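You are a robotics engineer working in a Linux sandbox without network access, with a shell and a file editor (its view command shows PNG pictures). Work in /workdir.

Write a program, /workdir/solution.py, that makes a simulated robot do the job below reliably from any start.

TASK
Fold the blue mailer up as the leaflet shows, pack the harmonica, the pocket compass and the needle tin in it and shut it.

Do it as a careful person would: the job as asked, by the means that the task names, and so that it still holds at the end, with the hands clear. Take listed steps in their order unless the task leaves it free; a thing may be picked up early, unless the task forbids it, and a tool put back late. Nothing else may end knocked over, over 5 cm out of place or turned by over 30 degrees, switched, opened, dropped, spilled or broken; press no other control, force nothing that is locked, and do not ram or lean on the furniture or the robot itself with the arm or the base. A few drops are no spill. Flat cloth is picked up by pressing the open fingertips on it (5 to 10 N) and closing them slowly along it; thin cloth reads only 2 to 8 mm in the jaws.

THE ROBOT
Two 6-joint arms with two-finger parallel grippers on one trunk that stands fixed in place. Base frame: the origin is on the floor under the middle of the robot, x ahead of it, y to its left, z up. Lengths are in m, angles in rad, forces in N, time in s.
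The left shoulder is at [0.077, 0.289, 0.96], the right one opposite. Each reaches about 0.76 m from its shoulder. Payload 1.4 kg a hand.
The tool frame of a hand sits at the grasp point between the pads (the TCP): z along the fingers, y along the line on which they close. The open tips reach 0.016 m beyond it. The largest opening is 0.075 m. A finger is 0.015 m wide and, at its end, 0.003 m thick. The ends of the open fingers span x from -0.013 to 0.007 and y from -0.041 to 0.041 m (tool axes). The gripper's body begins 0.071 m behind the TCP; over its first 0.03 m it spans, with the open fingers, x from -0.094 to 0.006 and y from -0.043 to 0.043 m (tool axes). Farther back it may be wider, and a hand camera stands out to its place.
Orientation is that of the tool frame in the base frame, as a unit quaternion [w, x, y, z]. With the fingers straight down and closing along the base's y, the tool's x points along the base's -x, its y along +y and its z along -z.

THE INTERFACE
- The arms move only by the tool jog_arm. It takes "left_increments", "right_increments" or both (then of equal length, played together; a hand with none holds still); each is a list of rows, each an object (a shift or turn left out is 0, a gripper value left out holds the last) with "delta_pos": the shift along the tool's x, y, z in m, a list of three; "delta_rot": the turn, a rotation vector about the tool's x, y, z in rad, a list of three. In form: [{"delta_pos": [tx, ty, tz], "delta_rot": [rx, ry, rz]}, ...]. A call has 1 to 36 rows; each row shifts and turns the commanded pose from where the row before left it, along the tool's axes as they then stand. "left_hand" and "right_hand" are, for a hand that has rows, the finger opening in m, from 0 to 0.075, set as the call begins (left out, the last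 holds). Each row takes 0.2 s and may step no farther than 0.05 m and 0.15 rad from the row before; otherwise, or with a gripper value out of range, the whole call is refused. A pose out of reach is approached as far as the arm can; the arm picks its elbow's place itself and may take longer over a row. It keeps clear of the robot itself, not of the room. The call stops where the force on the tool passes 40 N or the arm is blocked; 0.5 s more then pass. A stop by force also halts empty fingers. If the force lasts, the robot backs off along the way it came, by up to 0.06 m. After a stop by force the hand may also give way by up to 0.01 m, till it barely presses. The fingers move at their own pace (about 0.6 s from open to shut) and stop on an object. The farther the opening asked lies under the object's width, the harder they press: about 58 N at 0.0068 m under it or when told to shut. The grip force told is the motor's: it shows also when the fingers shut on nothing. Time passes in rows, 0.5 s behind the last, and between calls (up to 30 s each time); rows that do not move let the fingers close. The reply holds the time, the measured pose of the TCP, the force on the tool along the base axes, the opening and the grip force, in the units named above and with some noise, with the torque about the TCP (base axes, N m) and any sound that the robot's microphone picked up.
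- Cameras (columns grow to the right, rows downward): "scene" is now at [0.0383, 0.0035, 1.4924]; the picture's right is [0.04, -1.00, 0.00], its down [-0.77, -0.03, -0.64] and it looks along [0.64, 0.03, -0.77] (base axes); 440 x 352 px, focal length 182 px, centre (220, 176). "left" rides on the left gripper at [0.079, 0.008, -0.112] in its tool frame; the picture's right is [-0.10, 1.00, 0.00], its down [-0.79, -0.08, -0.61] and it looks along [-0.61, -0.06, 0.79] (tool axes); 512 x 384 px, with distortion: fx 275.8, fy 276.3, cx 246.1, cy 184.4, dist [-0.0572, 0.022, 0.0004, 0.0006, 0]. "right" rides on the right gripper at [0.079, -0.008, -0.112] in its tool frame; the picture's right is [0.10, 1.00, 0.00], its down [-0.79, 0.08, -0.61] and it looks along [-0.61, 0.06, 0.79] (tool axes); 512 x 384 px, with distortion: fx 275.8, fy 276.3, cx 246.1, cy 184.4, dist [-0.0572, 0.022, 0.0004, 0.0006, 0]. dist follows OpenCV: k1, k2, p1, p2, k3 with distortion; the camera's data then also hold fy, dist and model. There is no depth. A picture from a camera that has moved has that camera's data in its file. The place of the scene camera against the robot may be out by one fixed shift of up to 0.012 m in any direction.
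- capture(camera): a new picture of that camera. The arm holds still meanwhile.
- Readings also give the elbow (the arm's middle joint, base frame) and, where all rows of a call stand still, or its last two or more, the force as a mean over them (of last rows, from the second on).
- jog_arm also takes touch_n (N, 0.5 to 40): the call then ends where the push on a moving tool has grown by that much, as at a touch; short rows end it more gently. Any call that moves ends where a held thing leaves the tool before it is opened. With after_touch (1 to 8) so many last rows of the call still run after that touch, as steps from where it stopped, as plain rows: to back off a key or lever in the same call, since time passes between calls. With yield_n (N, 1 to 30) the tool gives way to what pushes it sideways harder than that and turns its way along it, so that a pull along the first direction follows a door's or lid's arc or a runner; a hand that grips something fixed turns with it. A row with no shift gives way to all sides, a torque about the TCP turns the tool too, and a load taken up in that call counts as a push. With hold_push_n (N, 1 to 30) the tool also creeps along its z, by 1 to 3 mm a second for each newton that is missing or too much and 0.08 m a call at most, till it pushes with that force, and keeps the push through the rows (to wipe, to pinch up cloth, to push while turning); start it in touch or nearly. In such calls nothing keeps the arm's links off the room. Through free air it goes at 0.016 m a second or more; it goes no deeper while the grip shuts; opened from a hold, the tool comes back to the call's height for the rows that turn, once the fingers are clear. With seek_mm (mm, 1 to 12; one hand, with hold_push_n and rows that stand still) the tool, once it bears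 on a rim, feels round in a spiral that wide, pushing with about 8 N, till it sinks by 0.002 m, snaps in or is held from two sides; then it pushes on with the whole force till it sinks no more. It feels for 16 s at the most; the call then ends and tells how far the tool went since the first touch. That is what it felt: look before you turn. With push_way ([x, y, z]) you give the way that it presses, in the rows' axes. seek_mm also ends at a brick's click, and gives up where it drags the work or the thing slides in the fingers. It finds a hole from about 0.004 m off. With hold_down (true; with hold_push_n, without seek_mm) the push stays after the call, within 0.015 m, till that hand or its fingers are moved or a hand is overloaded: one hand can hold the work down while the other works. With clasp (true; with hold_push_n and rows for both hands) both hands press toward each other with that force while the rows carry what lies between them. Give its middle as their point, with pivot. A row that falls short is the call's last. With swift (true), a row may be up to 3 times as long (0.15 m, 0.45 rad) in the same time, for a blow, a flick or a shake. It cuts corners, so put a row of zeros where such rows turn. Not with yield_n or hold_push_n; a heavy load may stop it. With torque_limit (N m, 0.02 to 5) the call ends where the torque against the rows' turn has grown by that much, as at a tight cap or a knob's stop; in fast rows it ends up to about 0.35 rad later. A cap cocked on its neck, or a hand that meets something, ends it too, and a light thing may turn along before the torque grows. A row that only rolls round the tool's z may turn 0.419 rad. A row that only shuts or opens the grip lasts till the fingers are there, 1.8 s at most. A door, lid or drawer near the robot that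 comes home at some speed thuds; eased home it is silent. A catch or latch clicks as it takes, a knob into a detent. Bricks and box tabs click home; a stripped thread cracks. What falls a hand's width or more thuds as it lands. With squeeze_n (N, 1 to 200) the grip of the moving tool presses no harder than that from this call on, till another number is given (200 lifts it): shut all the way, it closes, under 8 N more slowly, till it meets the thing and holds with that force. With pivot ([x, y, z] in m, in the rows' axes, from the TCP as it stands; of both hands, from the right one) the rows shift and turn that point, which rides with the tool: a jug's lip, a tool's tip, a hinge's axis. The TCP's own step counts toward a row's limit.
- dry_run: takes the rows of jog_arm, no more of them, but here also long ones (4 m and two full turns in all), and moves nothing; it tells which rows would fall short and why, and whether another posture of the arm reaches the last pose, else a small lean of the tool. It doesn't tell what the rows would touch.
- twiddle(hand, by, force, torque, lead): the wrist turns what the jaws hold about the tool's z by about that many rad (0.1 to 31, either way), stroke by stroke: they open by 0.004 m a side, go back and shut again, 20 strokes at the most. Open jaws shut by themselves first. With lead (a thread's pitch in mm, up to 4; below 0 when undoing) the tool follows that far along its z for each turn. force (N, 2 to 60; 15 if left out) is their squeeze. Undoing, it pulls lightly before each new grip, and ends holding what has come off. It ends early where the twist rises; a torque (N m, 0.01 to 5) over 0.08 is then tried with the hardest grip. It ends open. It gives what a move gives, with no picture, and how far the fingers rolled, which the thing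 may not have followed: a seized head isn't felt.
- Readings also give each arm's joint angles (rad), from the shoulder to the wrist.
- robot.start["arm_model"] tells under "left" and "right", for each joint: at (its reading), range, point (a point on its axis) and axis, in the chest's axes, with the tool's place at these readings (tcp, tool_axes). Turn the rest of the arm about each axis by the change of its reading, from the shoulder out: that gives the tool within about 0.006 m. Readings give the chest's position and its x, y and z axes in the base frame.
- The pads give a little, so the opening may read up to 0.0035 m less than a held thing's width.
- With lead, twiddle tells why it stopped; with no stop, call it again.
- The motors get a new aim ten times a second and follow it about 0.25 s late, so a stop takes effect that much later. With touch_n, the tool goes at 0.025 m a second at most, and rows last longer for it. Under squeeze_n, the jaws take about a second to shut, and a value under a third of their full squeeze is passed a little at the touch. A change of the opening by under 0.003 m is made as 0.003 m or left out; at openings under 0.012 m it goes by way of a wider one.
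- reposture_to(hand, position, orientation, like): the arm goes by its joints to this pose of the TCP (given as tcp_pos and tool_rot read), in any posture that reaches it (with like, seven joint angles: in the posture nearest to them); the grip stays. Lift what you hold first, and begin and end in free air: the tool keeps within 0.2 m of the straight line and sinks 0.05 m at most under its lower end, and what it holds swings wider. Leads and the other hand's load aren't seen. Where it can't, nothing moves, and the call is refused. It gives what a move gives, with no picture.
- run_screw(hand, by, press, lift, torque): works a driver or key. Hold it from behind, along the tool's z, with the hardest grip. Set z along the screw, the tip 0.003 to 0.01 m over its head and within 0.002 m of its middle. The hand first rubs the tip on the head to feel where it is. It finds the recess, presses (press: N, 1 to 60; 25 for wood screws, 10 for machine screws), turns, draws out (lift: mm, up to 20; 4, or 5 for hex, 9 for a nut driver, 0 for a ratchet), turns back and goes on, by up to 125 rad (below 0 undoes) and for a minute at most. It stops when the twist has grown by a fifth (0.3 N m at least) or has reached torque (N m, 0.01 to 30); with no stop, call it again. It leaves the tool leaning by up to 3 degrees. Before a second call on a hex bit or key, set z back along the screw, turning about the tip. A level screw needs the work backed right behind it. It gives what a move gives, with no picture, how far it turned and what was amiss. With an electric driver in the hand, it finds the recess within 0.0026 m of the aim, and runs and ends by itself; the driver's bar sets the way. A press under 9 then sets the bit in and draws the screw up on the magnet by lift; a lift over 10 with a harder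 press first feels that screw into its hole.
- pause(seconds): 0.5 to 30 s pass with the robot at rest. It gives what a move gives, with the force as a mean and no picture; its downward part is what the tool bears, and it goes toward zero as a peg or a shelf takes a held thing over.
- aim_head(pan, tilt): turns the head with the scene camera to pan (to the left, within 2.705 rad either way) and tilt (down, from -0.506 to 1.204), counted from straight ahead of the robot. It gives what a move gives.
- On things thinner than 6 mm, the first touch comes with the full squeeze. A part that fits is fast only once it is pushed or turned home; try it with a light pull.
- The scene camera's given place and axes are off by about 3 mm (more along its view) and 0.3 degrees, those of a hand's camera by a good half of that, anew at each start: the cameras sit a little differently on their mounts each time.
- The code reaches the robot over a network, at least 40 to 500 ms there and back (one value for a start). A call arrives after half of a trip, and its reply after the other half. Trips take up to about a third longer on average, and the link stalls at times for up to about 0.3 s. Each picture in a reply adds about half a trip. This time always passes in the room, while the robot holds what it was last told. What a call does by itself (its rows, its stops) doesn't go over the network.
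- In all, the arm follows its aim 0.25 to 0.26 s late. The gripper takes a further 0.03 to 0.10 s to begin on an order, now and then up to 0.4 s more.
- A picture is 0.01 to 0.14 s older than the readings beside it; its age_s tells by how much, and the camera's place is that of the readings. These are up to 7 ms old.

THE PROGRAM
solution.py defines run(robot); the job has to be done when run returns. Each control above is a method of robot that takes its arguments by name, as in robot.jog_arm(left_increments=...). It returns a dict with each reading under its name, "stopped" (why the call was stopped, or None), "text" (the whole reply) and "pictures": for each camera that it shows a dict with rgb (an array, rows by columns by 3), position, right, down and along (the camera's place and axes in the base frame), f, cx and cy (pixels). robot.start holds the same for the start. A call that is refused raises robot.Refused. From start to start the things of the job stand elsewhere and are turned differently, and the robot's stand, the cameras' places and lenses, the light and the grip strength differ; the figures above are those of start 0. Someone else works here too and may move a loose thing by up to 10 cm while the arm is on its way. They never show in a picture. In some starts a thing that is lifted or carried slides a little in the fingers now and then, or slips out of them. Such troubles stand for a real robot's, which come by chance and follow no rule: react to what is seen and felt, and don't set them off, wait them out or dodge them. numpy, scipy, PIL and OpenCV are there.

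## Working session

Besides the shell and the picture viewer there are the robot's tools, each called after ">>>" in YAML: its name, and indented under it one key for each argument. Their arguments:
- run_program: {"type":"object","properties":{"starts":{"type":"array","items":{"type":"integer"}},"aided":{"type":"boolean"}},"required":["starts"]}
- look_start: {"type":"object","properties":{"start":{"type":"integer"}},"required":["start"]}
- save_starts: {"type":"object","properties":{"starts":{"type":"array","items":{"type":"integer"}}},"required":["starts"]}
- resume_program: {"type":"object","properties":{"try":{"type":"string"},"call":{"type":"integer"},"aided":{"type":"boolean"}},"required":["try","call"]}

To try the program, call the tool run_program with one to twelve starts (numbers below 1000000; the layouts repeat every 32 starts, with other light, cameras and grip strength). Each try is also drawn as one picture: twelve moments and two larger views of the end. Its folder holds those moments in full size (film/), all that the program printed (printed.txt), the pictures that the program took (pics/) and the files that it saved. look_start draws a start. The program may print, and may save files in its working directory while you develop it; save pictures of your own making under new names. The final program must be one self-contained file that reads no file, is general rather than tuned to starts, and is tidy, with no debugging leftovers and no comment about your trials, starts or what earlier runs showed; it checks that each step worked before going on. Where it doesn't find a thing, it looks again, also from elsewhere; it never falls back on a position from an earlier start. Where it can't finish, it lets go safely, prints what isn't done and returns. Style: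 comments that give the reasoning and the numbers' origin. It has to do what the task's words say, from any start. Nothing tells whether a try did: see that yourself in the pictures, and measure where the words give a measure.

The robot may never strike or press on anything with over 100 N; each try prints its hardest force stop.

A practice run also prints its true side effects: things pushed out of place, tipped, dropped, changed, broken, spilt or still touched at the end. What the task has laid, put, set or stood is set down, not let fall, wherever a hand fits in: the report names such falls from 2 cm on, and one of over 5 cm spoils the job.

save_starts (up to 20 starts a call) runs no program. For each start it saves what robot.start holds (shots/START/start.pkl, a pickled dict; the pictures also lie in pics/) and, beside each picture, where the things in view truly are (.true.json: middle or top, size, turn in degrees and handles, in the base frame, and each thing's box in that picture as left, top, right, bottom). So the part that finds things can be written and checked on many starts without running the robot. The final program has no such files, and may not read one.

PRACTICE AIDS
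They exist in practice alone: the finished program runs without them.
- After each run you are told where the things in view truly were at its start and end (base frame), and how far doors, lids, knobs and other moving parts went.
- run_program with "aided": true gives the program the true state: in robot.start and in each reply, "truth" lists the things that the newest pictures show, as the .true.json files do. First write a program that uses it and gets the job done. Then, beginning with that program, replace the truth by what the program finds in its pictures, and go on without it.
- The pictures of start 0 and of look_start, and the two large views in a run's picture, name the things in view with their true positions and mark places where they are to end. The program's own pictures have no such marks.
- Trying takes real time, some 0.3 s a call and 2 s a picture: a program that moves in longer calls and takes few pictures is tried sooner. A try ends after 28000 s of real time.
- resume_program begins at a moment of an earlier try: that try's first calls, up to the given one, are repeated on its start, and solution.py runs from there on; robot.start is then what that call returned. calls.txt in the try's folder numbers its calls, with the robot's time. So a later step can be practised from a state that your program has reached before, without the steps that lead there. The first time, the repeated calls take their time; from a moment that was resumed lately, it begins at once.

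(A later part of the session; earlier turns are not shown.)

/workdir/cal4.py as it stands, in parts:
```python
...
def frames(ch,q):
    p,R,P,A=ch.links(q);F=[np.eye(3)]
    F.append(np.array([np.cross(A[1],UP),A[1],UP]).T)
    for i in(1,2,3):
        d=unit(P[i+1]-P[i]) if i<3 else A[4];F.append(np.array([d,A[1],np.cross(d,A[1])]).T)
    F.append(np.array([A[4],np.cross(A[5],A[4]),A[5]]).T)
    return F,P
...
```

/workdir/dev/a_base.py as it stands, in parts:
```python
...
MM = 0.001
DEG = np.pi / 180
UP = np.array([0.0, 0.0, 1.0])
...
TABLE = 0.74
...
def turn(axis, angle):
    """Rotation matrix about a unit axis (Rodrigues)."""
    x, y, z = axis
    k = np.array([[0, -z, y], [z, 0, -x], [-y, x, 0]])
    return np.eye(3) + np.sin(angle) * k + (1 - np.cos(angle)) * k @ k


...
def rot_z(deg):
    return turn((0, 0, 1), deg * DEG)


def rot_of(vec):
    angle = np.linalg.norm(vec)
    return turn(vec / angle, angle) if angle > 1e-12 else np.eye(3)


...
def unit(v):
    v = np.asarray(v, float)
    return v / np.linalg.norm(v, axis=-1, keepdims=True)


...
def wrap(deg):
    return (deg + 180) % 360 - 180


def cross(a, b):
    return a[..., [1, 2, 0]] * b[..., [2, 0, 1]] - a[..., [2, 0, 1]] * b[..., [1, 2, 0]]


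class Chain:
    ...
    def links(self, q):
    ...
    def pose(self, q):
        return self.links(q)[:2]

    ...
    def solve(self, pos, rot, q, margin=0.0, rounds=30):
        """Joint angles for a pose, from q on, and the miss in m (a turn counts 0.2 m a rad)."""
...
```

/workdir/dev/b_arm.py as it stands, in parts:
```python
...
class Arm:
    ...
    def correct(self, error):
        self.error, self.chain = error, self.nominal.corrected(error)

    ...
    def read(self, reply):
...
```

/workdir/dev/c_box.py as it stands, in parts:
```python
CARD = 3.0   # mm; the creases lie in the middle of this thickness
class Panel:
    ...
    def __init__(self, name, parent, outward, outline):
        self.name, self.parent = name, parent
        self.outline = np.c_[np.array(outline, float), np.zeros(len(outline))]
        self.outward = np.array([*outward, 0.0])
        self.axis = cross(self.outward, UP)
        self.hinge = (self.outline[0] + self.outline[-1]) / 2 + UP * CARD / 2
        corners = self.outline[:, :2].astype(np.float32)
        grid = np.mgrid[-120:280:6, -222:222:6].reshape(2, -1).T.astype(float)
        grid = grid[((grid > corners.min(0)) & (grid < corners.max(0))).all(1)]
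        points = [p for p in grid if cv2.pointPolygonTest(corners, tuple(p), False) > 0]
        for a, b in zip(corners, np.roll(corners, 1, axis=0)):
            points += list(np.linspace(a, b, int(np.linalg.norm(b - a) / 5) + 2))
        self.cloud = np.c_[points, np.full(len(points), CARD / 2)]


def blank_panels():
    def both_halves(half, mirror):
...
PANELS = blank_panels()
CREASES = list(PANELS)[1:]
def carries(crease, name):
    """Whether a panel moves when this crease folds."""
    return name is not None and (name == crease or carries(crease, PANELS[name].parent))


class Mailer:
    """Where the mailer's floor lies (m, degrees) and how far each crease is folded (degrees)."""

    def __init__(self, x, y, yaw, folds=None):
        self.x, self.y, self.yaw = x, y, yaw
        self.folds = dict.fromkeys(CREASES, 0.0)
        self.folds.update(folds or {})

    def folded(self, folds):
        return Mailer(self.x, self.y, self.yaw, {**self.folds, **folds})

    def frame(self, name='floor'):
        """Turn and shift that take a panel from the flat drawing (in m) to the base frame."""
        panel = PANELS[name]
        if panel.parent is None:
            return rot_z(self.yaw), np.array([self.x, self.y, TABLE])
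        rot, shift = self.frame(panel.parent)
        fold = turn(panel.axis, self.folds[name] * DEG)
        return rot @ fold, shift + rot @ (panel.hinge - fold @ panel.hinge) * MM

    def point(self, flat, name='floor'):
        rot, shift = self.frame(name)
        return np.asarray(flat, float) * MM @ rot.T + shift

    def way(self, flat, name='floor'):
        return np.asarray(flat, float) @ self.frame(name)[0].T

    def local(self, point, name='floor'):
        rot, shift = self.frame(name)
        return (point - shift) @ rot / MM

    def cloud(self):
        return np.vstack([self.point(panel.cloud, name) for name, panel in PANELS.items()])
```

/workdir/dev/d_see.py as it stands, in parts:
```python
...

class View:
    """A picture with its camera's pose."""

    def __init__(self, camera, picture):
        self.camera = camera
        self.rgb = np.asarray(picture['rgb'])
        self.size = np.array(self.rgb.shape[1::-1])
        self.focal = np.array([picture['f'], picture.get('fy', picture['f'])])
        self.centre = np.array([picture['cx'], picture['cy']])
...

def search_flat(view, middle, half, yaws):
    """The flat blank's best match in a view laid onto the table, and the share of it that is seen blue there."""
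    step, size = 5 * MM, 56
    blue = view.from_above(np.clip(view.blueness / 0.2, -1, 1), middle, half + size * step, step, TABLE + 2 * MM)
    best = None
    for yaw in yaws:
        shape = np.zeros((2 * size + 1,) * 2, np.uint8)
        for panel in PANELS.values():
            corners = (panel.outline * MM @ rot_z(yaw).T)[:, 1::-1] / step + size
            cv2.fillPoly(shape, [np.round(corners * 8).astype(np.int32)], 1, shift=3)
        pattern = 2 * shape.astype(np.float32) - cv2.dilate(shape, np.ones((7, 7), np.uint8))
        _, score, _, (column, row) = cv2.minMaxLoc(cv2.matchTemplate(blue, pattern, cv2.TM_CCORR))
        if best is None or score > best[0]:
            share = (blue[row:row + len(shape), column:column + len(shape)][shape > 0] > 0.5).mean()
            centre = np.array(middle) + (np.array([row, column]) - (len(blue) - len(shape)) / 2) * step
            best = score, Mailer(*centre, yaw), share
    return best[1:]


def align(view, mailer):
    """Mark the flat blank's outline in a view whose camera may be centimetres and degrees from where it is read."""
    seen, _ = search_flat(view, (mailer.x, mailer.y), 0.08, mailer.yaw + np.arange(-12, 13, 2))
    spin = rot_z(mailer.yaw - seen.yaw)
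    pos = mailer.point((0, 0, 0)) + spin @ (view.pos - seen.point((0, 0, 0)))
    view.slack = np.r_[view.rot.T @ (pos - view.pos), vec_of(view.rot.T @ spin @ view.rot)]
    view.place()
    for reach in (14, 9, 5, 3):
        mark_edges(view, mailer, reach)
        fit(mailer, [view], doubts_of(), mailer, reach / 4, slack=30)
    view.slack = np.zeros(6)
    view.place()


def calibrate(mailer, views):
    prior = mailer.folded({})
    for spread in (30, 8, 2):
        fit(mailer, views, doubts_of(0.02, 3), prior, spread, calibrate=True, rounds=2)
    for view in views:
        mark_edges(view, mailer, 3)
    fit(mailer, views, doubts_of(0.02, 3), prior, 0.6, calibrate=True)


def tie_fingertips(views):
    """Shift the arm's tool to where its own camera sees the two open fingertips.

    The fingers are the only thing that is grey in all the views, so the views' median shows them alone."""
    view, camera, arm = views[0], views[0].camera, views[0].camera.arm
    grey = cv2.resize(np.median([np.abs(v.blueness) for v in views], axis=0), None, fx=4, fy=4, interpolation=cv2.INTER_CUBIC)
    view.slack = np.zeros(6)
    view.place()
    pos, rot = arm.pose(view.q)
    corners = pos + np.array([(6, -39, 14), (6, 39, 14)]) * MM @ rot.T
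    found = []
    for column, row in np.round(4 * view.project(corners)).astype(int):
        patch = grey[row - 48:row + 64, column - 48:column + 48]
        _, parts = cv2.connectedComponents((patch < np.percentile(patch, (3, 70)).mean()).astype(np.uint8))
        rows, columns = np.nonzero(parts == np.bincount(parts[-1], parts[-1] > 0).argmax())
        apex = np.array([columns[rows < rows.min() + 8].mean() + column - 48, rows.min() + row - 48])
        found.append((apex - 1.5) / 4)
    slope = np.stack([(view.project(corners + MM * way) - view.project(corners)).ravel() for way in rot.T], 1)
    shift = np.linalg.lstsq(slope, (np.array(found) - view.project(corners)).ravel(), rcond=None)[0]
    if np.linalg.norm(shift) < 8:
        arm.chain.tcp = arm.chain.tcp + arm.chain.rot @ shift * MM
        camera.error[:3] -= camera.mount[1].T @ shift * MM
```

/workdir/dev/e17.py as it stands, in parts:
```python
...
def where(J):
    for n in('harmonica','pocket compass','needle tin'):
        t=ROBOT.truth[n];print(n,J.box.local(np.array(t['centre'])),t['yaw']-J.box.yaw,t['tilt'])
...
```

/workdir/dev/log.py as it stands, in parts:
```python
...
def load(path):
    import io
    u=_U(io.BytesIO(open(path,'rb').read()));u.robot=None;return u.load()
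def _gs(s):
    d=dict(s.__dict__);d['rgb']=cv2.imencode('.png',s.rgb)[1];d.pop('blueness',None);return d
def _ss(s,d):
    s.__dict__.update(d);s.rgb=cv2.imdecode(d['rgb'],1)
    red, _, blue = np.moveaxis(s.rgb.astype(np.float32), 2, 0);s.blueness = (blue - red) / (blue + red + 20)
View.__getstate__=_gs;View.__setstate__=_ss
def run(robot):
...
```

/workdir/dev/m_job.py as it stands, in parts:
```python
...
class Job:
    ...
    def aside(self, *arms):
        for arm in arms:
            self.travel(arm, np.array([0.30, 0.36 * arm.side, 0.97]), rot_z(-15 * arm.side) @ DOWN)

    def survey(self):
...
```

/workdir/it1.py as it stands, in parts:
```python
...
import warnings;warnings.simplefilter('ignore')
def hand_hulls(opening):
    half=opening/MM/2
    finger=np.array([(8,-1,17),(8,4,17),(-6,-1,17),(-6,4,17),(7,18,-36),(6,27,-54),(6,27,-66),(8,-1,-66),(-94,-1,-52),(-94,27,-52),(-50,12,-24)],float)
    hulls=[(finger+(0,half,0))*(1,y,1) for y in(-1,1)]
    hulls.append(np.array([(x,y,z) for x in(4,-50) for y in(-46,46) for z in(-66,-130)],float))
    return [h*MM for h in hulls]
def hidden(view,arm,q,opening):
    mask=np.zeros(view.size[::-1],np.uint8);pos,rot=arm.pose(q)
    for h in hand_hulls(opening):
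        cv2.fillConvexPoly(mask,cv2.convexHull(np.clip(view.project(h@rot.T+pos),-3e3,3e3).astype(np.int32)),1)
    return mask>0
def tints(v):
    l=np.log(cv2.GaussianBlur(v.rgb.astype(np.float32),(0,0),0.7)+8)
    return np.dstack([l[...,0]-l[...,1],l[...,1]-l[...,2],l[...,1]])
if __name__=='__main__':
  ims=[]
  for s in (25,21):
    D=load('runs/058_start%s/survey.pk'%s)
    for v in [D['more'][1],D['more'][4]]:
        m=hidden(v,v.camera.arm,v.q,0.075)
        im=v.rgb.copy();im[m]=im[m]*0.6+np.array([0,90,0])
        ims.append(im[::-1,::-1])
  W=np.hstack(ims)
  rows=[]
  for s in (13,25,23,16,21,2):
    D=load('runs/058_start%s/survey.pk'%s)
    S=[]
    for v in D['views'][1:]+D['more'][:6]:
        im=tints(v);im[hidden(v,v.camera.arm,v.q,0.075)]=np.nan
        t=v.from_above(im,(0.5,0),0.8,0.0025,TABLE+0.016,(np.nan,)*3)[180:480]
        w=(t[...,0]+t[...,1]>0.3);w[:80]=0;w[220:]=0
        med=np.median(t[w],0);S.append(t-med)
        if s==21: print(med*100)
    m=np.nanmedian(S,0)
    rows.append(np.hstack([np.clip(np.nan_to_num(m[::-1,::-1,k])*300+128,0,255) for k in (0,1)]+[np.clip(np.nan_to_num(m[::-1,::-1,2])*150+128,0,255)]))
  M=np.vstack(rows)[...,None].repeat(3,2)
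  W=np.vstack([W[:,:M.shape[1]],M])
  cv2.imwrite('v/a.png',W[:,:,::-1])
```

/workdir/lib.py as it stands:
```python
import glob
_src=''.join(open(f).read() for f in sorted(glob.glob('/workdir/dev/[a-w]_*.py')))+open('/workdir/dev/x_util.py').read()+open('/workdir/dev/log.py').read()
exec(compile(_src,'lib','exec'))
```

View /workdir/v/a.png

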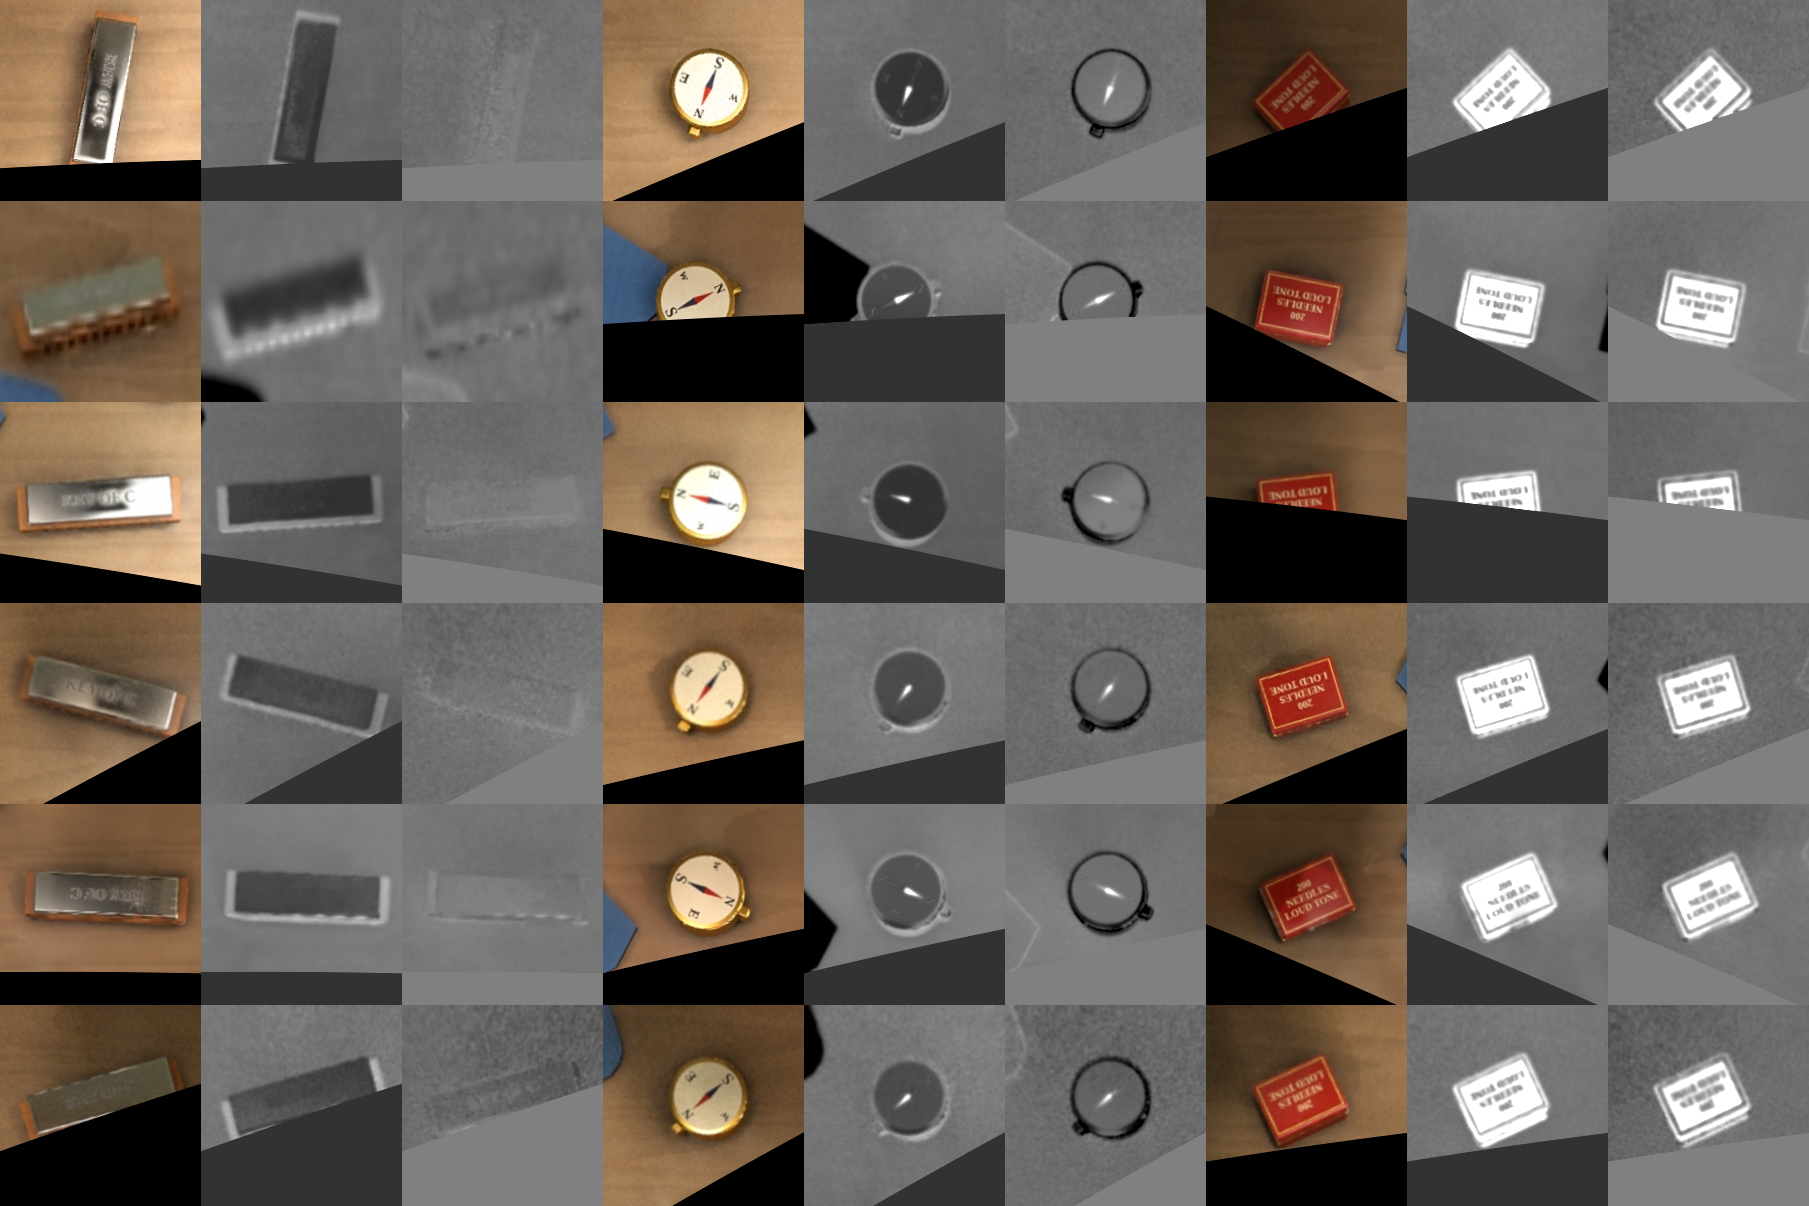

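```bash
cd /workdir && python3 - <<'EOF'
s=open('dev/c_box.py').read()
old=s[s.index("class Mailer:"):]
new='''class Mailer:
    """Where the mailer's floor lies (m, degrees) and how far each crease is folded (degrees)."""

    def __init__(self, x, y, yaw, folds=None):
        self.x, self.y, self.yaw = x, y, yaw
        self.folds = {**dict.fromkeys(CREASES, 0.0), **(folds or {})}
        self.frames = {'floor': (rot_z(yaw), np.array([x, y, TABLE]))}

    @classmethod
    def of(cls, state):
        return cls(*state[:3], dict(zip(CREASES, state[3:])))

    def state(self):
        return np.array([self.x, self.y, self.yaw, *self.folds.values()])

    def folded(self, folds):
        return Mailer(self.x, self.y, self.yaw, {**self.folds, **folds})

    def moved(self, x, y, yaw):
        return Mailer(x, y, yaw, self.folds)

    def sweep(self, creases, *keys, step):
        """The mailer as these creases go from each set of angles to the next, at most a step apart."""
        keys = np.array(keys, float)
        angles = [np.linspace(a, b, int(np.ceil(np.abs(b - a).max() / step)) + 1)[1:] for a, b in zip(keys, keys[1:])]
        return [self.folded(dict(zip(creases, row))) for row in np.vstack(angles)]

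    def frame(self, name='floor'):
        """Turn and shift that take a panel from the flat drawing (in m) to the base frame."""
        if name not in self.frames:
            panel = PANELS[name]
            rot, shift = self.frame(panel.parent)
            fold = turn(panel.axis, self.folds[name] * DEG)
            self.frames[name] = rot @ fold, shift + rot @ (panel.hinge - fold @ panel.hinge) * MM
        return self.frames[name]

    def point(self, flat, name='floor'):
        rot, shift = self.frame(name)
        return np.asarray(flat, float) * MM @ rot.T + shift

    def way(self, flat, name='floor'):
        return np.asarray(flat, float) @ self.frame(name)[0].T

    def local(self, point, name='floor'):
        rot, shift = self.frame(name)
        return (point - shift) @ rot / MM

    def cloud(self):
        return np.vstack([self.point(panel.cloud, name) for name, panel in PANELS.items()])
'''
s=s.replace(old,new)
s=s.replace('''        self.cloud = np.c_[points, np.full(len(points), CARD / 2)]
''','''        self.cloud = np.c_[points, np.full(len(points), CARD / 2)]
        rim = np.linspace(self.outline, np.roll(self.outline, -1, axis=0), 3, endpoint=False).reshape(-1, 3)
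        self.slab = np.vstack([rim, rim + UP * CARD])
''')
open('dev/c_box.py','w').write(s)

s=open('dev/d_see.py').read()
a=s.index("class View:");b=s.index("def search_flat")
new='''def hand_hulls(opening):
    """The hand as its own camera sees it: the corners (m, tool axes) of each finger and of the body."""
    finger = np.array([(8, -1, 17), (8, 4, 17), (-6, -1, 17), (-6, 4, 17), (7, 18, -36), (6, 29, -54), (6, 29, -70),
                       (8, -1, -70), (-94, -1, -52), (-94, 27, -52), (-50, 12, -24)]) + (0, opening / MM / 2, 0)
    body = np.array([(x, y, z) for x in (4, -50) for y in (-48, 48) for z in (-66, -130)])
    return finger * MM, finger * (MM, -MM, MM), body * MM


class View:
    """A picture with its camera's pose, and the pixels that the robot itself covers in it."""

    def __init__(self, camera, picture, arms):
        self.camera = camera
        self.rgb = np.asarray(picture['rgb'])
        self.size = np.array(self.rgb.shape[1::-1])
        self.focal = np.array([picture['f'], picture.get('fy', picture['f'])])
        self.centre = np.array([picture['cx'], picture['cy']])
        self.dist = picture.get('dist', np.zeros(5))
        self.told = self.told_pose(picture)
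        if camera.arm:
            rot = self.told[1] @ camera.mount[1].T
            self.q = camera.arm.angles(self.told[0] - rot @ camera.mount[0], rot, camera.arm.q)
        self.slack = np.zeros(6)   # play in the joints, different in each picture
        self.marks = None
        self.place()
        self.hidden = np.zeros(self.size[::-1], np.uint8)
        for arm in arms:
            pos, rot = arm.pose()
            for hull in hand_hulls(arm.gap):
                if arm is camera.arm or ((hull @ rot.T + pos - self.pos) @ self.rot[:, 2]).min() > 0.02:
                    self.paint(self.hidden, self.project(hull @ rot.T + pos))
            for *centre, radius in [] if arm is camera.arm else arm.balls(arm.q):
                depth = (centre - self.pos) @ self.rot[:, 2]
                if depth > radius + 0.01:
                    pixel = np.clip(self.project(np.array(centre)), -3e3, 3e3).astype(int).tolist()
                    cv2.circle(self.hidden, pixel, int(self.focal[0] * (radius + 0.004) / depth), 1, -1)

    @functools.cached_property
    def blueness(self):
        """About +0.3 on the card, -0.3 on the wood and 0 on what is grey, in light or shade."""
        red, _, blue = np.moveaxis(self.rgb.astype(np.float32), 2, 0)
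        return np.where(self.hidden, np.float32(0), (blue - red) / (blue + red + 20))

    @functools.cached_property
    def cardness(self):
        return np.clip((self.blueness - 0.03) / 0.1, -1, 1) * (1 - self.hidden)

    @staticmethod
    def told_pose(picture):
        axes = np.array([picture['right'], picture['down'], picture['along']]).T
        return np.array(picture['position']), Rotation.from_matrix(axes).as_matrix()

    def place(self):
        pos, rot = self.told
        if self.camera.arm:
            pos, rot = self.camera.arm.pose(self.q, self.camera.mount[0])
            rot = rot @ self.camera.mount[1]
        error = self.camera.error + self.slack
        self.pos, self.rot = pos + rot @ error[:3], rot @ rot_of(error[3:])

    def project(self, points):
        """Pixels of points in the base frame; those behind the lens or far outside land far outside."""
        local = (points - self.pos) @ self.rot
        depth = np.maximum(local[..., 2], 0.005)
        x, y = local[..., 0] / depth, local[..., 1] / depth
        k1, k2, p1, p2, _ = self.dist
        r2 = np.minimum(x * x + y * y, 2.0)
        gain = 1 + k1 * r2 + k2 * r2 * r2
        xy = np.clip(x * y, -1, 1)
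        bent = np.stack([x * gain + 2 * p1 * xy + p2 * (r2 + 2 * np.minimum(x * x, 2)),
                         y * gain + 2 * p2 * xy + p1 * (r2 + 2 * np.minimum(y * y, 2))], -1)
        return bent * self.focal + self.centre

    def from_above(self, image, middle, half, step, height, outside=0, steep=False):
        """The image laid onto a level plane: rows run along x and columns along y, around a middle."""
        spans = (at + np.arange(-round(h / step), round(h / step) + 1) * step for at, h in zip(middle, np.broadcast_to(half, 2)))
        x, y = np.meshgrid(*spans, indexing='ij')
        pixels = self.project(np.stack([x, y, np.full_like(x, height)], -1)).astype(np.float32)
        if steep:   # seen flatter than 26 degrees, things are drawn out to twice their height and more
            pixels[np.hypot(x - self.pos[0], y - self.pos[1]) > 2 * (self.pos[2] - height)] = -9
        return cv2.remap(image, pixels[..., 0], pixels[..., 1], cv2.INTER_LINEAR, borderValue=outside)

    @staticmethod
    def paint(mask, pixels):
        cv2.fillConvexPoly(mask, cv2.convexHull(np.round(np.clip(pixels, -3e3, 3e3) * 8).astype(np.int32)), 1, shift=3)

    def shadow(self, mailer):
        """The pixels that the mailer would cover."""
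        mask = np.zeros(self.size[::-1], np.uint8)
        slabs = [mailer.point(panel.slab, name) for name, panel in PANELS.items()]
        for pixels in np.split(self.project(np.vstack(slabs)), np.cumsum([len(slab) for slab in slabs[:-1]])):
            self.paint(mask, pixels)
        return mask

    def misfit(self, mailer):
        """Of the pixels that the mailer would cover, how many show wood, and how many there are."""
        covered = (self.shadow(mailer) > 0) & (self.hidden == 0)
        return np.array([(self.blueness[covered] < -0.1).sum(), covered.sum()])


def rim_points():
    """Points every 4 mm along the edges of all panels: panel, place, way along the edge, way outward."""
    rows = []
    for index, panel in enumerate(PANELS.values()):
        for a, b in zip(panel.outline, np.roll(panel.outline, -1, axis=0)):
            length, along = np.linalg.norm(b - a), unit(b - a)
            outward = cross(along, UP)
            outward *= np.sign(outward @ (a - panel.outline.mean(0)))
            if length > 9:
                rows += [np.r_[index, a + s * along, along, outward] for s in np.linspace(3, length - 3, int(length / 4))]
    rows = np.array(rows)
    return rows[:, 0].astype(int), rows[:, 1:4], rows[:, 4:7], rows[:, 7:]


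RIM_PANEL, RIM_PLACE, RIM_ALONG, RIM_OUTWARD = rim_points()
RIM_MOVED = np.array([[carries(crease, name) for crease in CREASES] for name in PANELS])[RIM_PANEL]


def rim_frames(mailer):
    rots, shifts = (np.array(part)[RIM_PANEL] for part in zip(*(mailer.frame(name) for name in PANELS)))
    return rots, shifts


def mark_edges(view, mailer, reach):
    """Find, within reach (px) of where the model puts it, each bit of the outline that stands out against wood."""
    rots, shifts = rim_frames(mailer)
    place, along, outward = (np.einsum('nij,nj->ni', rots, part) for part in (RIM_PLACE * MM, RIM_ALONG, RIM_OUTWARD))
    sight, face = view.pos - place - shifts, rots[:, :, 2]
    # Of the card's two faces, the outline belongs to the far one where the cut edge is seen, else to the near one.
    upper = ((sight * face).sum(1) > 0) != ((sight * outward).sum(1) > 0)
    flat = RIM_PLACE + UP * np.where(upper, CARD - 0.2, 0.2)[:, None]
    points = np.einsum('nij,nj->ni', rots, flat * MM) + shifts
    pixels = view.project(points)
    normals = unit(view.project(points + along * MM) - pixels + 1e-9)[:, ::-1] * [1, -1]
    beyond = view.project(points + (outward + face * np.where(upper, 1, -1)[:, None]) * MM) - pixels
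    normals *= np.sign((normals * beyond).sum(1))[:, None]

    def sample(image, offsets, order):
        at = pixels[:, None] + offsets[None, :, None] * normals[:, None]
        return map_coordinates(image, [at[..., 1], at[..., 0]], order=order, cval=0)

    free = (sample(view.shadow(mailer), np.array([2.0, 4.5]), 0) == 0).all(1) & ((points - view.pos) @ view.rot[:, 2] > 0.03)
    free &= (np.abs(pixels - view.size / 2) < view.size / 2 - 4).all(1)
    offsets = np.arange(-reach - 3, reach + 3.1, 0.5)
    blue = sample(view.blueness, offsets, 1)
    drop = np.where((blue[:, :-12] > 0.1) & (blue[:, 12:] < -0.08), blue[:, 4:-8] - blue[:, 8:-4], 0)
    best = (drop * np.exp(-0.5 * (offsets[6:-6] / reach) ** 2)).argmax(1)
    weight = np.where(np.abs(np.arange(drop.shape[1]) - best[:, None]) <= 3, np.maximum(drop, 0), 0)
    found = pixels + normals * ((weight @ offsets[6:-6]) / (weight.sum(1) + 1e-9))[:, None]
    seen = np.nonzero(free & (drop.max(1) > 0.12))[0]
    view.marks = seen, flat[seen], found[seen], normals[seen]


def fit(mailer, views, doubts, prior, spread, slack=1.0, calibrate=False, rounds=3):
    """The mailer, moved and folded until its outline lies on the views' marks (robust Gauss-Newton).

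    doubts: how far x, y, yaw and each crease may be from the prior. spread: the miss (px) at which a mark counts half.
    slack: a factor on the play allowed to each picture's pose. With calibrate, the joints' zeros and the cameras'
    mounts are fitted too."""
    cameras = list(dict.fromkeys(view.camera for view in views)) if calibrate else []
    for _ in range(rounds):
        away, sigma = [mailer.state() - prior.state()], [doubts]
        for camera in cameras:
            away += [camera.error, camera.arm.error if camera.arm else np.zeros(12)]
            sigma += [camera.doubt, np.r_[[2 * DEG] * 6, 8 * MM, 8 * MM, 4 * MM, [0.6 * DEG] * 3]]
        away += [view.slack for view in views]
        sigma += [np.array([0.6 * MM] * 3 + [0.15 * DEG] * 3) * slack] * len(views)
        away, sigma = np.concatenate(away), np.concatenate(sigma) + 1e-9
        normal, pull = np.eye(len(away)), -away / sigma
        rots, shifts = rim_frames(mailer)
        axes = np.array([UP] + [mailer.way(PANELS[name].axis, name) for name in CREASES])
        pivots = np.array([mailer.point((0, 0, 0))] + [mailer.point(PANELS[name].hinge, name) for name in CREASES])
        for index, view in enumerate(views):
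            seen, flat, found, normals = view.marks
            points = np.einsum('nij,nj->ni', rots[seen], flat * MM) + shifts[seen]
            pixels = view.project(points)
            miss = ((found - pixels) * normals).sum(1)
            slope = np.stack([((view.project(points + 1e-5 * e) - pixels) * normals).sum(1) / 1e-5 for e in np.eye(3)], 1)

            def turning(axes, pivots):
                return cross(points, slope) @ axes.T - slope @ cross(axes, pivots).T

            jac = np.zeros((len(seen), len(away)))
            jac[:, :2] = slope[:, :2]
            jac[:, 2:len(doubts)] = turning(axes, pivots) * DEG
            jac[:, 3:len(doubts)] *= RIM_MOVED[seen]
            by_camera = -np.c_[slope @ view.rot, turning(view.rot.T, np.tile(view.pos, (3, 1)))]
            first = len(doubts) + 18 * len(cameras) + 6 * index
            jac[:, first:first + 6] = by_camera
            if calibrate:
                first, arm = len(doubts) + 18 * cameras.index(view.camera), view.camera.arm
                jac[:, first:first + 6] = by_camera
                if arm:
                    _, _, joints, joint_axes = arm.chain.links(view.q)
                    jac[:, first + 6:first + 18] = -np.c_[turning(joint_axes, joints), slope, turning(np.eye(3), joints[[0] * 3])]
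            # Neighbouring marks share their errors, so each counts as if it were good to 1 px only.
            weight = 1 / (1 + (miss / spread) ** 2)
            jac *= sigma
            normal += jac.T @ (jac * weight[:, None])
            pull += jac.T @ (weight * miss)
            view.miss = miss
        step = np.linalg.solve(normal, pull) * sigma
        mailer = Mailer.of(mailer.state() + step[:len(doubts)])
        rest = iter(step[len(doubts):].reshape(-1, 6))
        for camera in cameras:
            camera.error, error = camera.error + next(rest), np.r_[next(rest), next(rest)]
            if camera.arm:
                camera.arm.correct(camera.arm.error + error)
        for view in views:
            view.slack = view.slack + next(rest)
            view.place()
    return mailer


def scan(prior, views, doubts):
    """The rough match that fit needs to start from: try each doubtful number in turn, in ever finer steps, for the
    mailer that covers the most card and the least wood. A shift by one doubt has to gain 150 px."""
    def score(state):
        mailer = Mailer.of(state)
        gain = sum(cv2.sumElems(view.cardness * view.shadow(mailer))[0] * (1 if view.camera.arm else 4) for view in views)
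        return gain - 150 * (((state - prior.state()) / doubts) ** 2).sum()

    state = prior.state()
    widths = doubts / np.r_[3 * MM, 3 * MM, 1.2, [3.0] * len(CREASES)]
    best = score(state)
    for step, count in ((0.5, 4), (0.33, 2), (0.17, 2), (0.08, 2)):
        for index in np.argsort(-widths):
            if widths[index] * step < 0.3:
                break
            around = state
            for k in (*range(-count, 0), *range(1, count + 1)):
                trial = around + k * step * doubts * (np.arange(len(doubts)) == index)
                gain = score(trial)
                if gain > best:
                    best, state = gain, trial
    return Mailer.of(state)


def refine(mailer, views, doubts, prior, reaches=(8, 5, 3), slack=1.0):
    for reach in reaches:
        for view in views:
            mark_edges(view, mailer, reach if view.camera.arm else max(2, reach // 2))
        mailer = fit(mailer, views, doubts, prior, reach / 4, slack)
    return mailer


def doubts_of(shift=0.0, yaw=0.0, creases=None):
    return np.array([shift, shift, yaw] + [(creases or {}).get(name, 0.0) for name in CREASES]) + 1e-9


'''
s=s[:a]+new+s[b:]
s=s.replace('''    for reach in (14, 9, 5, 3):
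        mark_edges(view, mailer, reach)
        fit(mailer, [view], doubts_of(), mailer, reach / 4, slack=30)
''','''    refine(mailer, [view], doubts_of(), mailer, (14, 9, 5, 3), slack=30)
''')
a=s.index("def calibrate(");b=s.index("def tie_fingertips")
s=s[:a]+'''def calibrate(prior, views):
    mailer = prior
    for spread in (30, 8, 2):
        mailer = fit(mailer, views, doubts_of(0.02, 3), prior, spread, calibrate=True, rounds=2)
    for view in views:
        mark_edges(view, mailer, 3)
    return fit(mailer, views, doubts_of(0.02, 3), prior, 0.6, calibrate=True)


'''+s[b:]
s=s.replace('''    grey = cv2.resize(np.median([np.abs(v.blueness) for v in views], axis=0), None, fx=4, fy=4, interpolation=cv2.INTER_CUBIC)''',
'''    grey = cv2.resize(np.median([np.abs(blueness_of(v.rgb)) for v in views], axis=0), None, fx=4, fy=4, interpolation=cv2.INTER_CUBIC)''')
s=s.replace('''        """About +0.3 on the card, -0.3 on the wood and 0 on what is grey, in light or shade."""
        red, _, blue = np.moveaxis(self.rgb.astype(np.float32), 2, 0)
        return np.where(self.hidden, np.float32(0), (blue - red) / (blue + red + 20))
''','''        return blueness_of(self.rgb) * (1 - self.hidden)
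''')
s=s.replace('''def hand_hulls(''','''def blueness_of(rgb):
    """About +0.3 on the card, -0.3 on the wood and 0 on what is grey, in light or shade."""
    red, _, blue = np.moveaxis(rgb.astype(np.float32), 2, 0)
    return (blue - red) / (blue + red + 20)


def hand_hulls(''')
open('dev/d_see.py','w').write(s)

s=open('dev/log.py').read()
a=s.index("def _gs(s)");b=s.index("View.__getstate__")
s=s[:a]+'''def _gs(s):
    d={k:v for k,v in s.__dict__.items() if k not in('blueness','cardness','tints')};d['rgb']=cv2.imencode('.png',s.rgb)[1];d['hidden']=cv2.imencode('.png',s.hidden)[1];return d
def _ss(s,d):
    s.__dict__.update(d);s.rgb=cv2.imdecode(d['rgb'],1)
    if 'hidden' in d: s.hidden=cv2.imdecode(d['hidden'],0)
'''+s[b:]
open('dev/log.py','w').write(s)
EOF
cat > dev/f_room.py <<'EOF'


def tints_of(view, mailer):
    """Log ratios red/green and green/blue, less the wood's, and log brightness; NaN on the robot and the mailer."""
    red, green, blue = np.moveaxis(np.log(cv2.GaussianBlur(view.rgb.astype(np.float32), (0, 0), 0.7) + 8), 2, 0)
    tints = np.dstack([red - green, green - blue, green])
    tints[cv2.dilate(view.hidden | view.shadow(mailer), np.ones((5, 5), np.uint8)) > 0] = np.nan
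    wood = tints[tints[..., 0] + tints[..., 1] > 0.3]
    return tints - (np.median(wood, 0) if len(wood) else np.zeros(3, np.float32))


def mosaic(views, layers, middle, half, step, height):
    """One layer for each view, laid onto a level plane; their median drops what only one of them shows."""
    tops = np.sort([view.from_above(layer, middle, half, step, height, np.nan, steep=True) for view, layer in zip(views, layers)], 0)
    count = np.isfinite(tops).sum(0)[None]
    return (np.take_along_axis(tops, np.maximum(count - 1, 0) // 2, 0) + np.take_along_axis(tops, count // 2 % len(tops), 0))[0] / 2


def disc(radius):
    return cv2.getStructuringElement(cv2.MORPH_ELLIPSE, (2 * radius + 1,) * 2)


class Thing:
    """One of the things to pack (mm). It is known by a patch of colour: the harmonica's steel lid, the compass's dial,
    the whole red tin. tint mixes the two log ratios to about 1 on that patch and 0 on wood; patch is its length,
    width, corner radius and depth, and level the height of its middle."""

    def __init__(self, name, length, width, tint, patch, level):
        self.name, self.length, self.width = name, length * MM, width * MM
        self.tint, self.patch, self.level = np.float32([*tint, 0]), patch, level * MM
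        self.round = length == width
        self.pos, self.yaw = None, 0.0   # of a round thing, yaw is where its loop points

    def search(self, views, tints, middle, half, step, yaws, allowed=None, floor=TABLE):
        """Score, place and turn of the best match: each sixth of the patch has the tint, and none of the rim around."""
        size = int((self.patch[0] / 2 + 16) * MM / step) + 1
        half = np.round(np.array(half) / step) * step
        top = mosaic(views, [t @ self.tint for t in tints], middle, half + size * step, step, floor + self.level)
        top = np.clip(np.nan_to_num(top), -0.3, 1.5).astype(np.float32)
        grid = np.moveaxis(np.mgrid[-size:size + 1, -size:size + 1], 0, 2) * step / MM
        # One slanting view draws the patch out by its depth.
        slant = (middle - views[0].pos[:2]) / (views[0].pos[2] - floor) * (len(views) == 1) * self.patch[3] / 2
        corner, radius, best = np.array(self.patch[:2]) / 2, self.patch[2], (-np.inf,)
        for yaw in [self.yaw] if self.round else yaws:
            local = np.array([grid + s * slant for s in (0, -1, -0.5, 0.5, 1)]) @ rot_z(yaw)[:2, :2]
            beyond = np.abs(local) - corner + radius
            outside = (np.linalg.norm(np.maximum(beyond, 0), axis=3) + np.minimum(beyond.max(3), 0)).min(0) - radius
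            within = np.clip(0.5 - outside * MM / step, 0, 1)
            sixth = np.round(np.arctan2(local[0, ..., 1] / corner[1], local[0, ..., 0] / corner[0]) / (60 * DEG)) % 6
            face, rim = ([cv2.filter2D(top, -1, part / part.sum())[size:-size, size:-size]
                          for part in (area * (sixth == k) for k in range(6))] for area in (within, (1 - within) * (outside < 8)))
            score = (np.min(face, 0) - np.max(rim, 0) + np.mean(face, 0) - np.mean(rim, 0)) / 2
            places = middle - half + np.moveaxis(np.indices(score.shape), 0, 2) * step
            if allowed:
                score = score * allowed(places)
            if score.max() > best[0]:
                best = score.max(), places[np.unravel_index(score.argmax(), score.shape)], yaw
            self.map = score if yaw == ([self.yaw] if self.round else yaws)[0] else np.maximum(self.map, score)
        return best

    def find_loop(self, view, tints):
        """The brass loop is the yellowest spot just outside the case; it sits half way up."""
        turns = np.arange(-180, 180, 5)
        ring = np.array([[(*self.pos, TABLE + 0.009) + rot_z(a) @ (r * MM, 0, 0) for r in (26, 27.5, 29)] for a in turns])
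        pixels = view.project(ring)
        yellow = map_coordinates(np.nan_to_num(tints[..., 1] - tints[..., 0]), [pixels[..., 1], pixels[..., 0]], order=1).mean(1)
        self.yaw = turns[(yellow - np.minimum(np.roll(yellow, 4), np.roll(yellow, -4)).clip(0) * 2).argmax()]

    def balls(self, pos=None, yaw=None):
        """Its footprint as a row of discs (x, y, radius)."""
        pos, yaw = (self.pos, self.yaw) if pos is None else (pos, yaw)
        reach = (self.length - self.width) / 2
        spine = np.linspace(-reach, reach, 5)[:, None] * rot_z(yaw)[:2, 0]
        return np.c_[pos + spine, np.full(5, self.width / 2 + 0.005)]


def things_to_pack():
    return [Thing('harmonica', 100, 27, (-5, 0), (88, 25, 2, 0), 17), Thing('pocket compass', 48, 48, (-5, 0), (42, 42, 21, 0), 15),
            Thing('needle tin', 48, 36, (3, -3), (48, 36, 3, 16), 8)]


class Table:
    """The bare wood around the mailer, as a grid of cells."""
    MIDDLE, HALF, CELL = np.array([0.5, 0.0]), np.array([0.39, 0.75]), 0.005

    def __init__(self, views, tints, mailer):
        # Whatever stands on the table has sharp edges in colour or brightness; the grain and the glare have none.
        sharp = [cv2.morphologyEx(np.nan_to_num(t), cv2.MORPH_GRADIENT, disc(2)) @ np.float32([2, 0, 1])
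                 + 0 * cv2.blur(t[..., 0], (1, 1)) for t in tints]
        sharp = [np.where(cv2.dilate(np.isnan(s).astype(np.uint8), disc(2)), np.float32('nan'), s) for s in sharp]
        self.plain = mosaic(views, sharp, self.MIDDLE, self.HALF, self.CELL, TABLE) < 0.4
        self.places = self.MIDDLE - self.HALF + np.moveaxis(np.indices(self.plain.shape), 0, 2) * self.CELL
        self.seed = self.cell(mailer.point((20, 0, 0)))
        # The front edge is the first row from the robot that is sharp all along.
        rows = (~self.plain[:self.seed[0] + 1] & (self.distance(mailer.cloud()) > 0.02)[:self.seed[0] + 1])[:, 70:230].mean(1)
        seen = (self.distance(mailer.cloud()) > 0.02)[:self.seed[0] + 1, 70:230].mean(1)
        row = np.nonzero(rows > 0.6 * seen)[0].max(initial=0)
        self.edge = self.places[row, 0, 0]
        self.plain |= self.distance(mailer.cloud()) < 0.02
        self.plain[:row + 1] = False
        self.flood()

    def cell(self, points):
        cells = np.round((np.asarray(points)[..., :2] - self.places[0, 0]) / self.CELL).astype(int)
        return tuple(np.moveaxis(np.clip(cells, 0, np.array(self.plain.shape) - 1), -1, 0))

    def distance(self, points):
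        mask = np.ones(self.plain.shape, np.uint8)
        mask[self.cell(points)] = 0
        return cv2.distanceTransform(mask, cv2.DIST_L2, 5) * self.CELL

    def flood(self):
        """Bare is what a disc of 4 cm can reach from the mailer, specks aside."""
        _, parts, stats, _ = cv2.connectedComponentsWithStats((~self.plain).astype(np.uint8))
        plain = (self.plain | (stats[:, cv2.CC_STAT_AREA] < 30)[parts]).astype(np.uint8)
        _, parts = cv2.connectedComponents(cv2.erode(plain, disc(4)))
        self.bare = cv2.dilate((parts == parts[self.seed]).astype(np.uint8), disc(4)) > 0
        self.off_bare = self.distance(self.places[self.bare])
        beyond = ~self.bare & (self.places[..., 0] > self.edge + 0.03)
        self.off_clutter = self.distance(self.places[beyond])
        # For the hands: the radio kit on the right is 0.1 m high, the leaflet and the wall are taller.
        foot = self.places[beyond & (self.off_bare < 0.06)][::3]
        self.cloud = np.vstack([np.c_[foot, np.full(len(foot), TABLE + z)][(foot[:, 1] > -0.38) | (z < 0.11)]
                                for z in np.arange(0.01, 0.3, 0.03)])

    def take_out(self, things):
        for thing in things:
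            self.plain |= (self.distance(thing.balls()) < thing.width / 2 + 0.03) & (self.places[..., 0] > self.edge)
        self.flood()

    def near_bare(self, points):
        return self.off_bare[self.cell(points)] < 0.045

    def room(self, points):
        """How far points are from the wall, the leaflet and the kit."""
        return self.off_clutter[self.cell(points)]
EOF
cat > it2.py <<'EOF'
exec(open('lib.py').read())
import time
def old(s):
    D=load('runs/058_start%s/survey.pk'%s);B=D['box'];D['box']=Mailer(B.x,B.y,B.yaw)
    for v in D['views'][1:]+D['more']:
        v.hidden=np.zeros(v.size[::-1],np.uint8);pos,rot=v.camera.arm.pose(v.q)
        for h in hand_hulls(0.075): v.paint(v.hidden,v.project(h@rot.T+pos))
    return D
rows=[]
for s in (13,25,23,16,21,2):
    D=old(s);V=D['views'][1:]+D['more'][:6];B=D['box'];Ti=[tints_of(v,B) for v in V]
    off=np.array([B.x,B.y])-D['truth']['blue mailer']['centre'][:2]
    tab=Table(V,Ti,B);Th=things_to_pack()
    for T in Th:
        t0=time.time();sc,p,yaw=T.search(V,Ti,np.array((0.5,0)),np.array((0.3,0.66)),0.003,np.arange(-90,90,10),tab.near_bare);t=D['truth'][T.name]
        T.pos,T.yaw=p,yaw
        m=T.map.copy();c=np.unravel_index(m.argmax(),m.shape);m[max(0,c[0]-15):c[0]+15,max(0,c[1]-15):c[1]+15]=-1;c=np.array(np.unravel_index(m.argmax(),m.shape))
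        print(s,T.name[:6],'%.2f'%sc,(p-off-t['centre'][:2])*1e3,0 if T.round else (yaw-t['yaw']+90)%180-90,'second %.2f'%m.max(),(c*3+(200,-660)),'%.1fs'%(time.time()-t0),end=' | ')
        for v in D['more'][6:]:
            if v.tag==T.name:
                ti=tints_of(v,B);sc,p,yaw=T.search([v],[ti],p,0.015,0.001,yaw+np.arange(-14,15,2));print('%.2f'%sc,(p-off-t['centre'][:2])*1e3,0 if T.round else (yaw-t['yaw']+90)%180-90,end='')
                if T.round: T.pos=p;T.find_loop(v,ti);print(' loop',wrap(T.yaw-t['yaw']),end='')
        print()
    tab.take_out(Th);print('edge',tab.edge,len(tab.cloud))
    im=np.dstack([~tab.plain,tab.bare*0.5,(tab.off_clutter>0.25)])*255
    rows.append(cv2.resize(im[::-1,::-1].astype(np.uint8),None,fx=2,fy=2,interpolation=0))
cv2.imwrite('v/a.png',np.vstack([np.hstack(rows[:3]),np.hstack(rows[3:])])[...,::-1])
EOF
python3 it2.py
```

```text
13 harmon 0.65 [ 1.  -2.1] 0.0 second 0.37 [ 434 -504] 1.7s | 0.73 [ 2.  -5.1] 0.0
13 pocket 0.89 [ 6.  -1.1] 0 second 0.53 [ 437 -606] 0.2s | 1.00 [ 5.  -5.1] 0 loop 82.0
13 needle 0.37 [-278.  -748.1] 17.0 second 0.16 [ 476 -177] 1.5s | 0.00 [-293.  -763.1] 3.0
edge 0.29 12310
25 harmon 0.73 [1.5 1.1] 5.0 second 0.33 [ 371 -600] 1.6s | 
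25 pocket 0.68 [-0.5  2.1] 0 second 0.19 [ 356 -588] 0.2s | 0.46 [5.5 4.1] 0 loop 85.0
25 needle 0.59 [-3.5  2.1] 72.0 second 0.14 [ 305 -579] 1.5s | 0.66 [-2.5  1.1] 60.0
edge 0.33499999999999996 15044
23 harmon 0.69 [-0.4 -1.5] -4.0 second 0.37 [ 662 -660] 1.6s | 0.74 [ 0.6 -2.5] 2.0
23 pocket 0.63 [-1.4 -5.5] 0 second 0.20 [ 305 -582] 0.2s | 0.80 [-1.4 -7.5] 0 loop 95.0
23 needle 0.72 [-1.4 -0.5] 24.0 second 0.20 [ 494 -441] 1.5s | 0.34 [11.6  1.5] 14.0
edge 0.28500000000000003 15926
16 harmon 0.80 [-2.  -3.8] 4.0 second 0.37 [ 608 -552] 1.6s | 0.70 [-1.  -2.8] 0.0
16 pocket 0.85 [ 4.  -3.8] 0 second 0.64 [ 383 -558] 0.2s | 0.82 [ 2.  -3.8] 0 loop 91.0
16 needle 0.72 [-1.  -0.8] 3.0 second 0.21 [ 605 -564] 1.5s | 0.99 [-1.   3.2] 5.0
edge 0.18 18906
21 harmon 0.44 [-1.4  0.2] 3.0 second 0.24 [236 -33] 1.6s | 0.82 [-0.4 -1.8] 1.0
21 pocket 0.64 [2.6 1.2] 0 second 0.15 [206 183] 0.2s | 0.65 [2.6 1.2] 0 loop 95.0
21 needle 0.68 [-2.4  0.2] -14.0 second 0.06 [ 224 -186] 1.5s | 1.15 [ 0.6 -1.8] 0.0
edge 0.24 15430
2 harmon 0.77 [-1.4 -1.3] 4.0 second 0.35 [ 605 -549] 1.6s | 0.74 [ 3.6 -4.3] 2.0
2 pocket 0.66 [ 1.6 -2.3] 0 second 0.31 [758   3] 0.2s | 0.68 [ 1.6 -4.3] 0 loop 89.0
2 needle 0.16 [  65.6 -985.3] 15.0 second 0.10 [ 620 -639] 1.5s | 0.00 [   50.6 -1000.3] 1.0
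edge 0.24 14946
```

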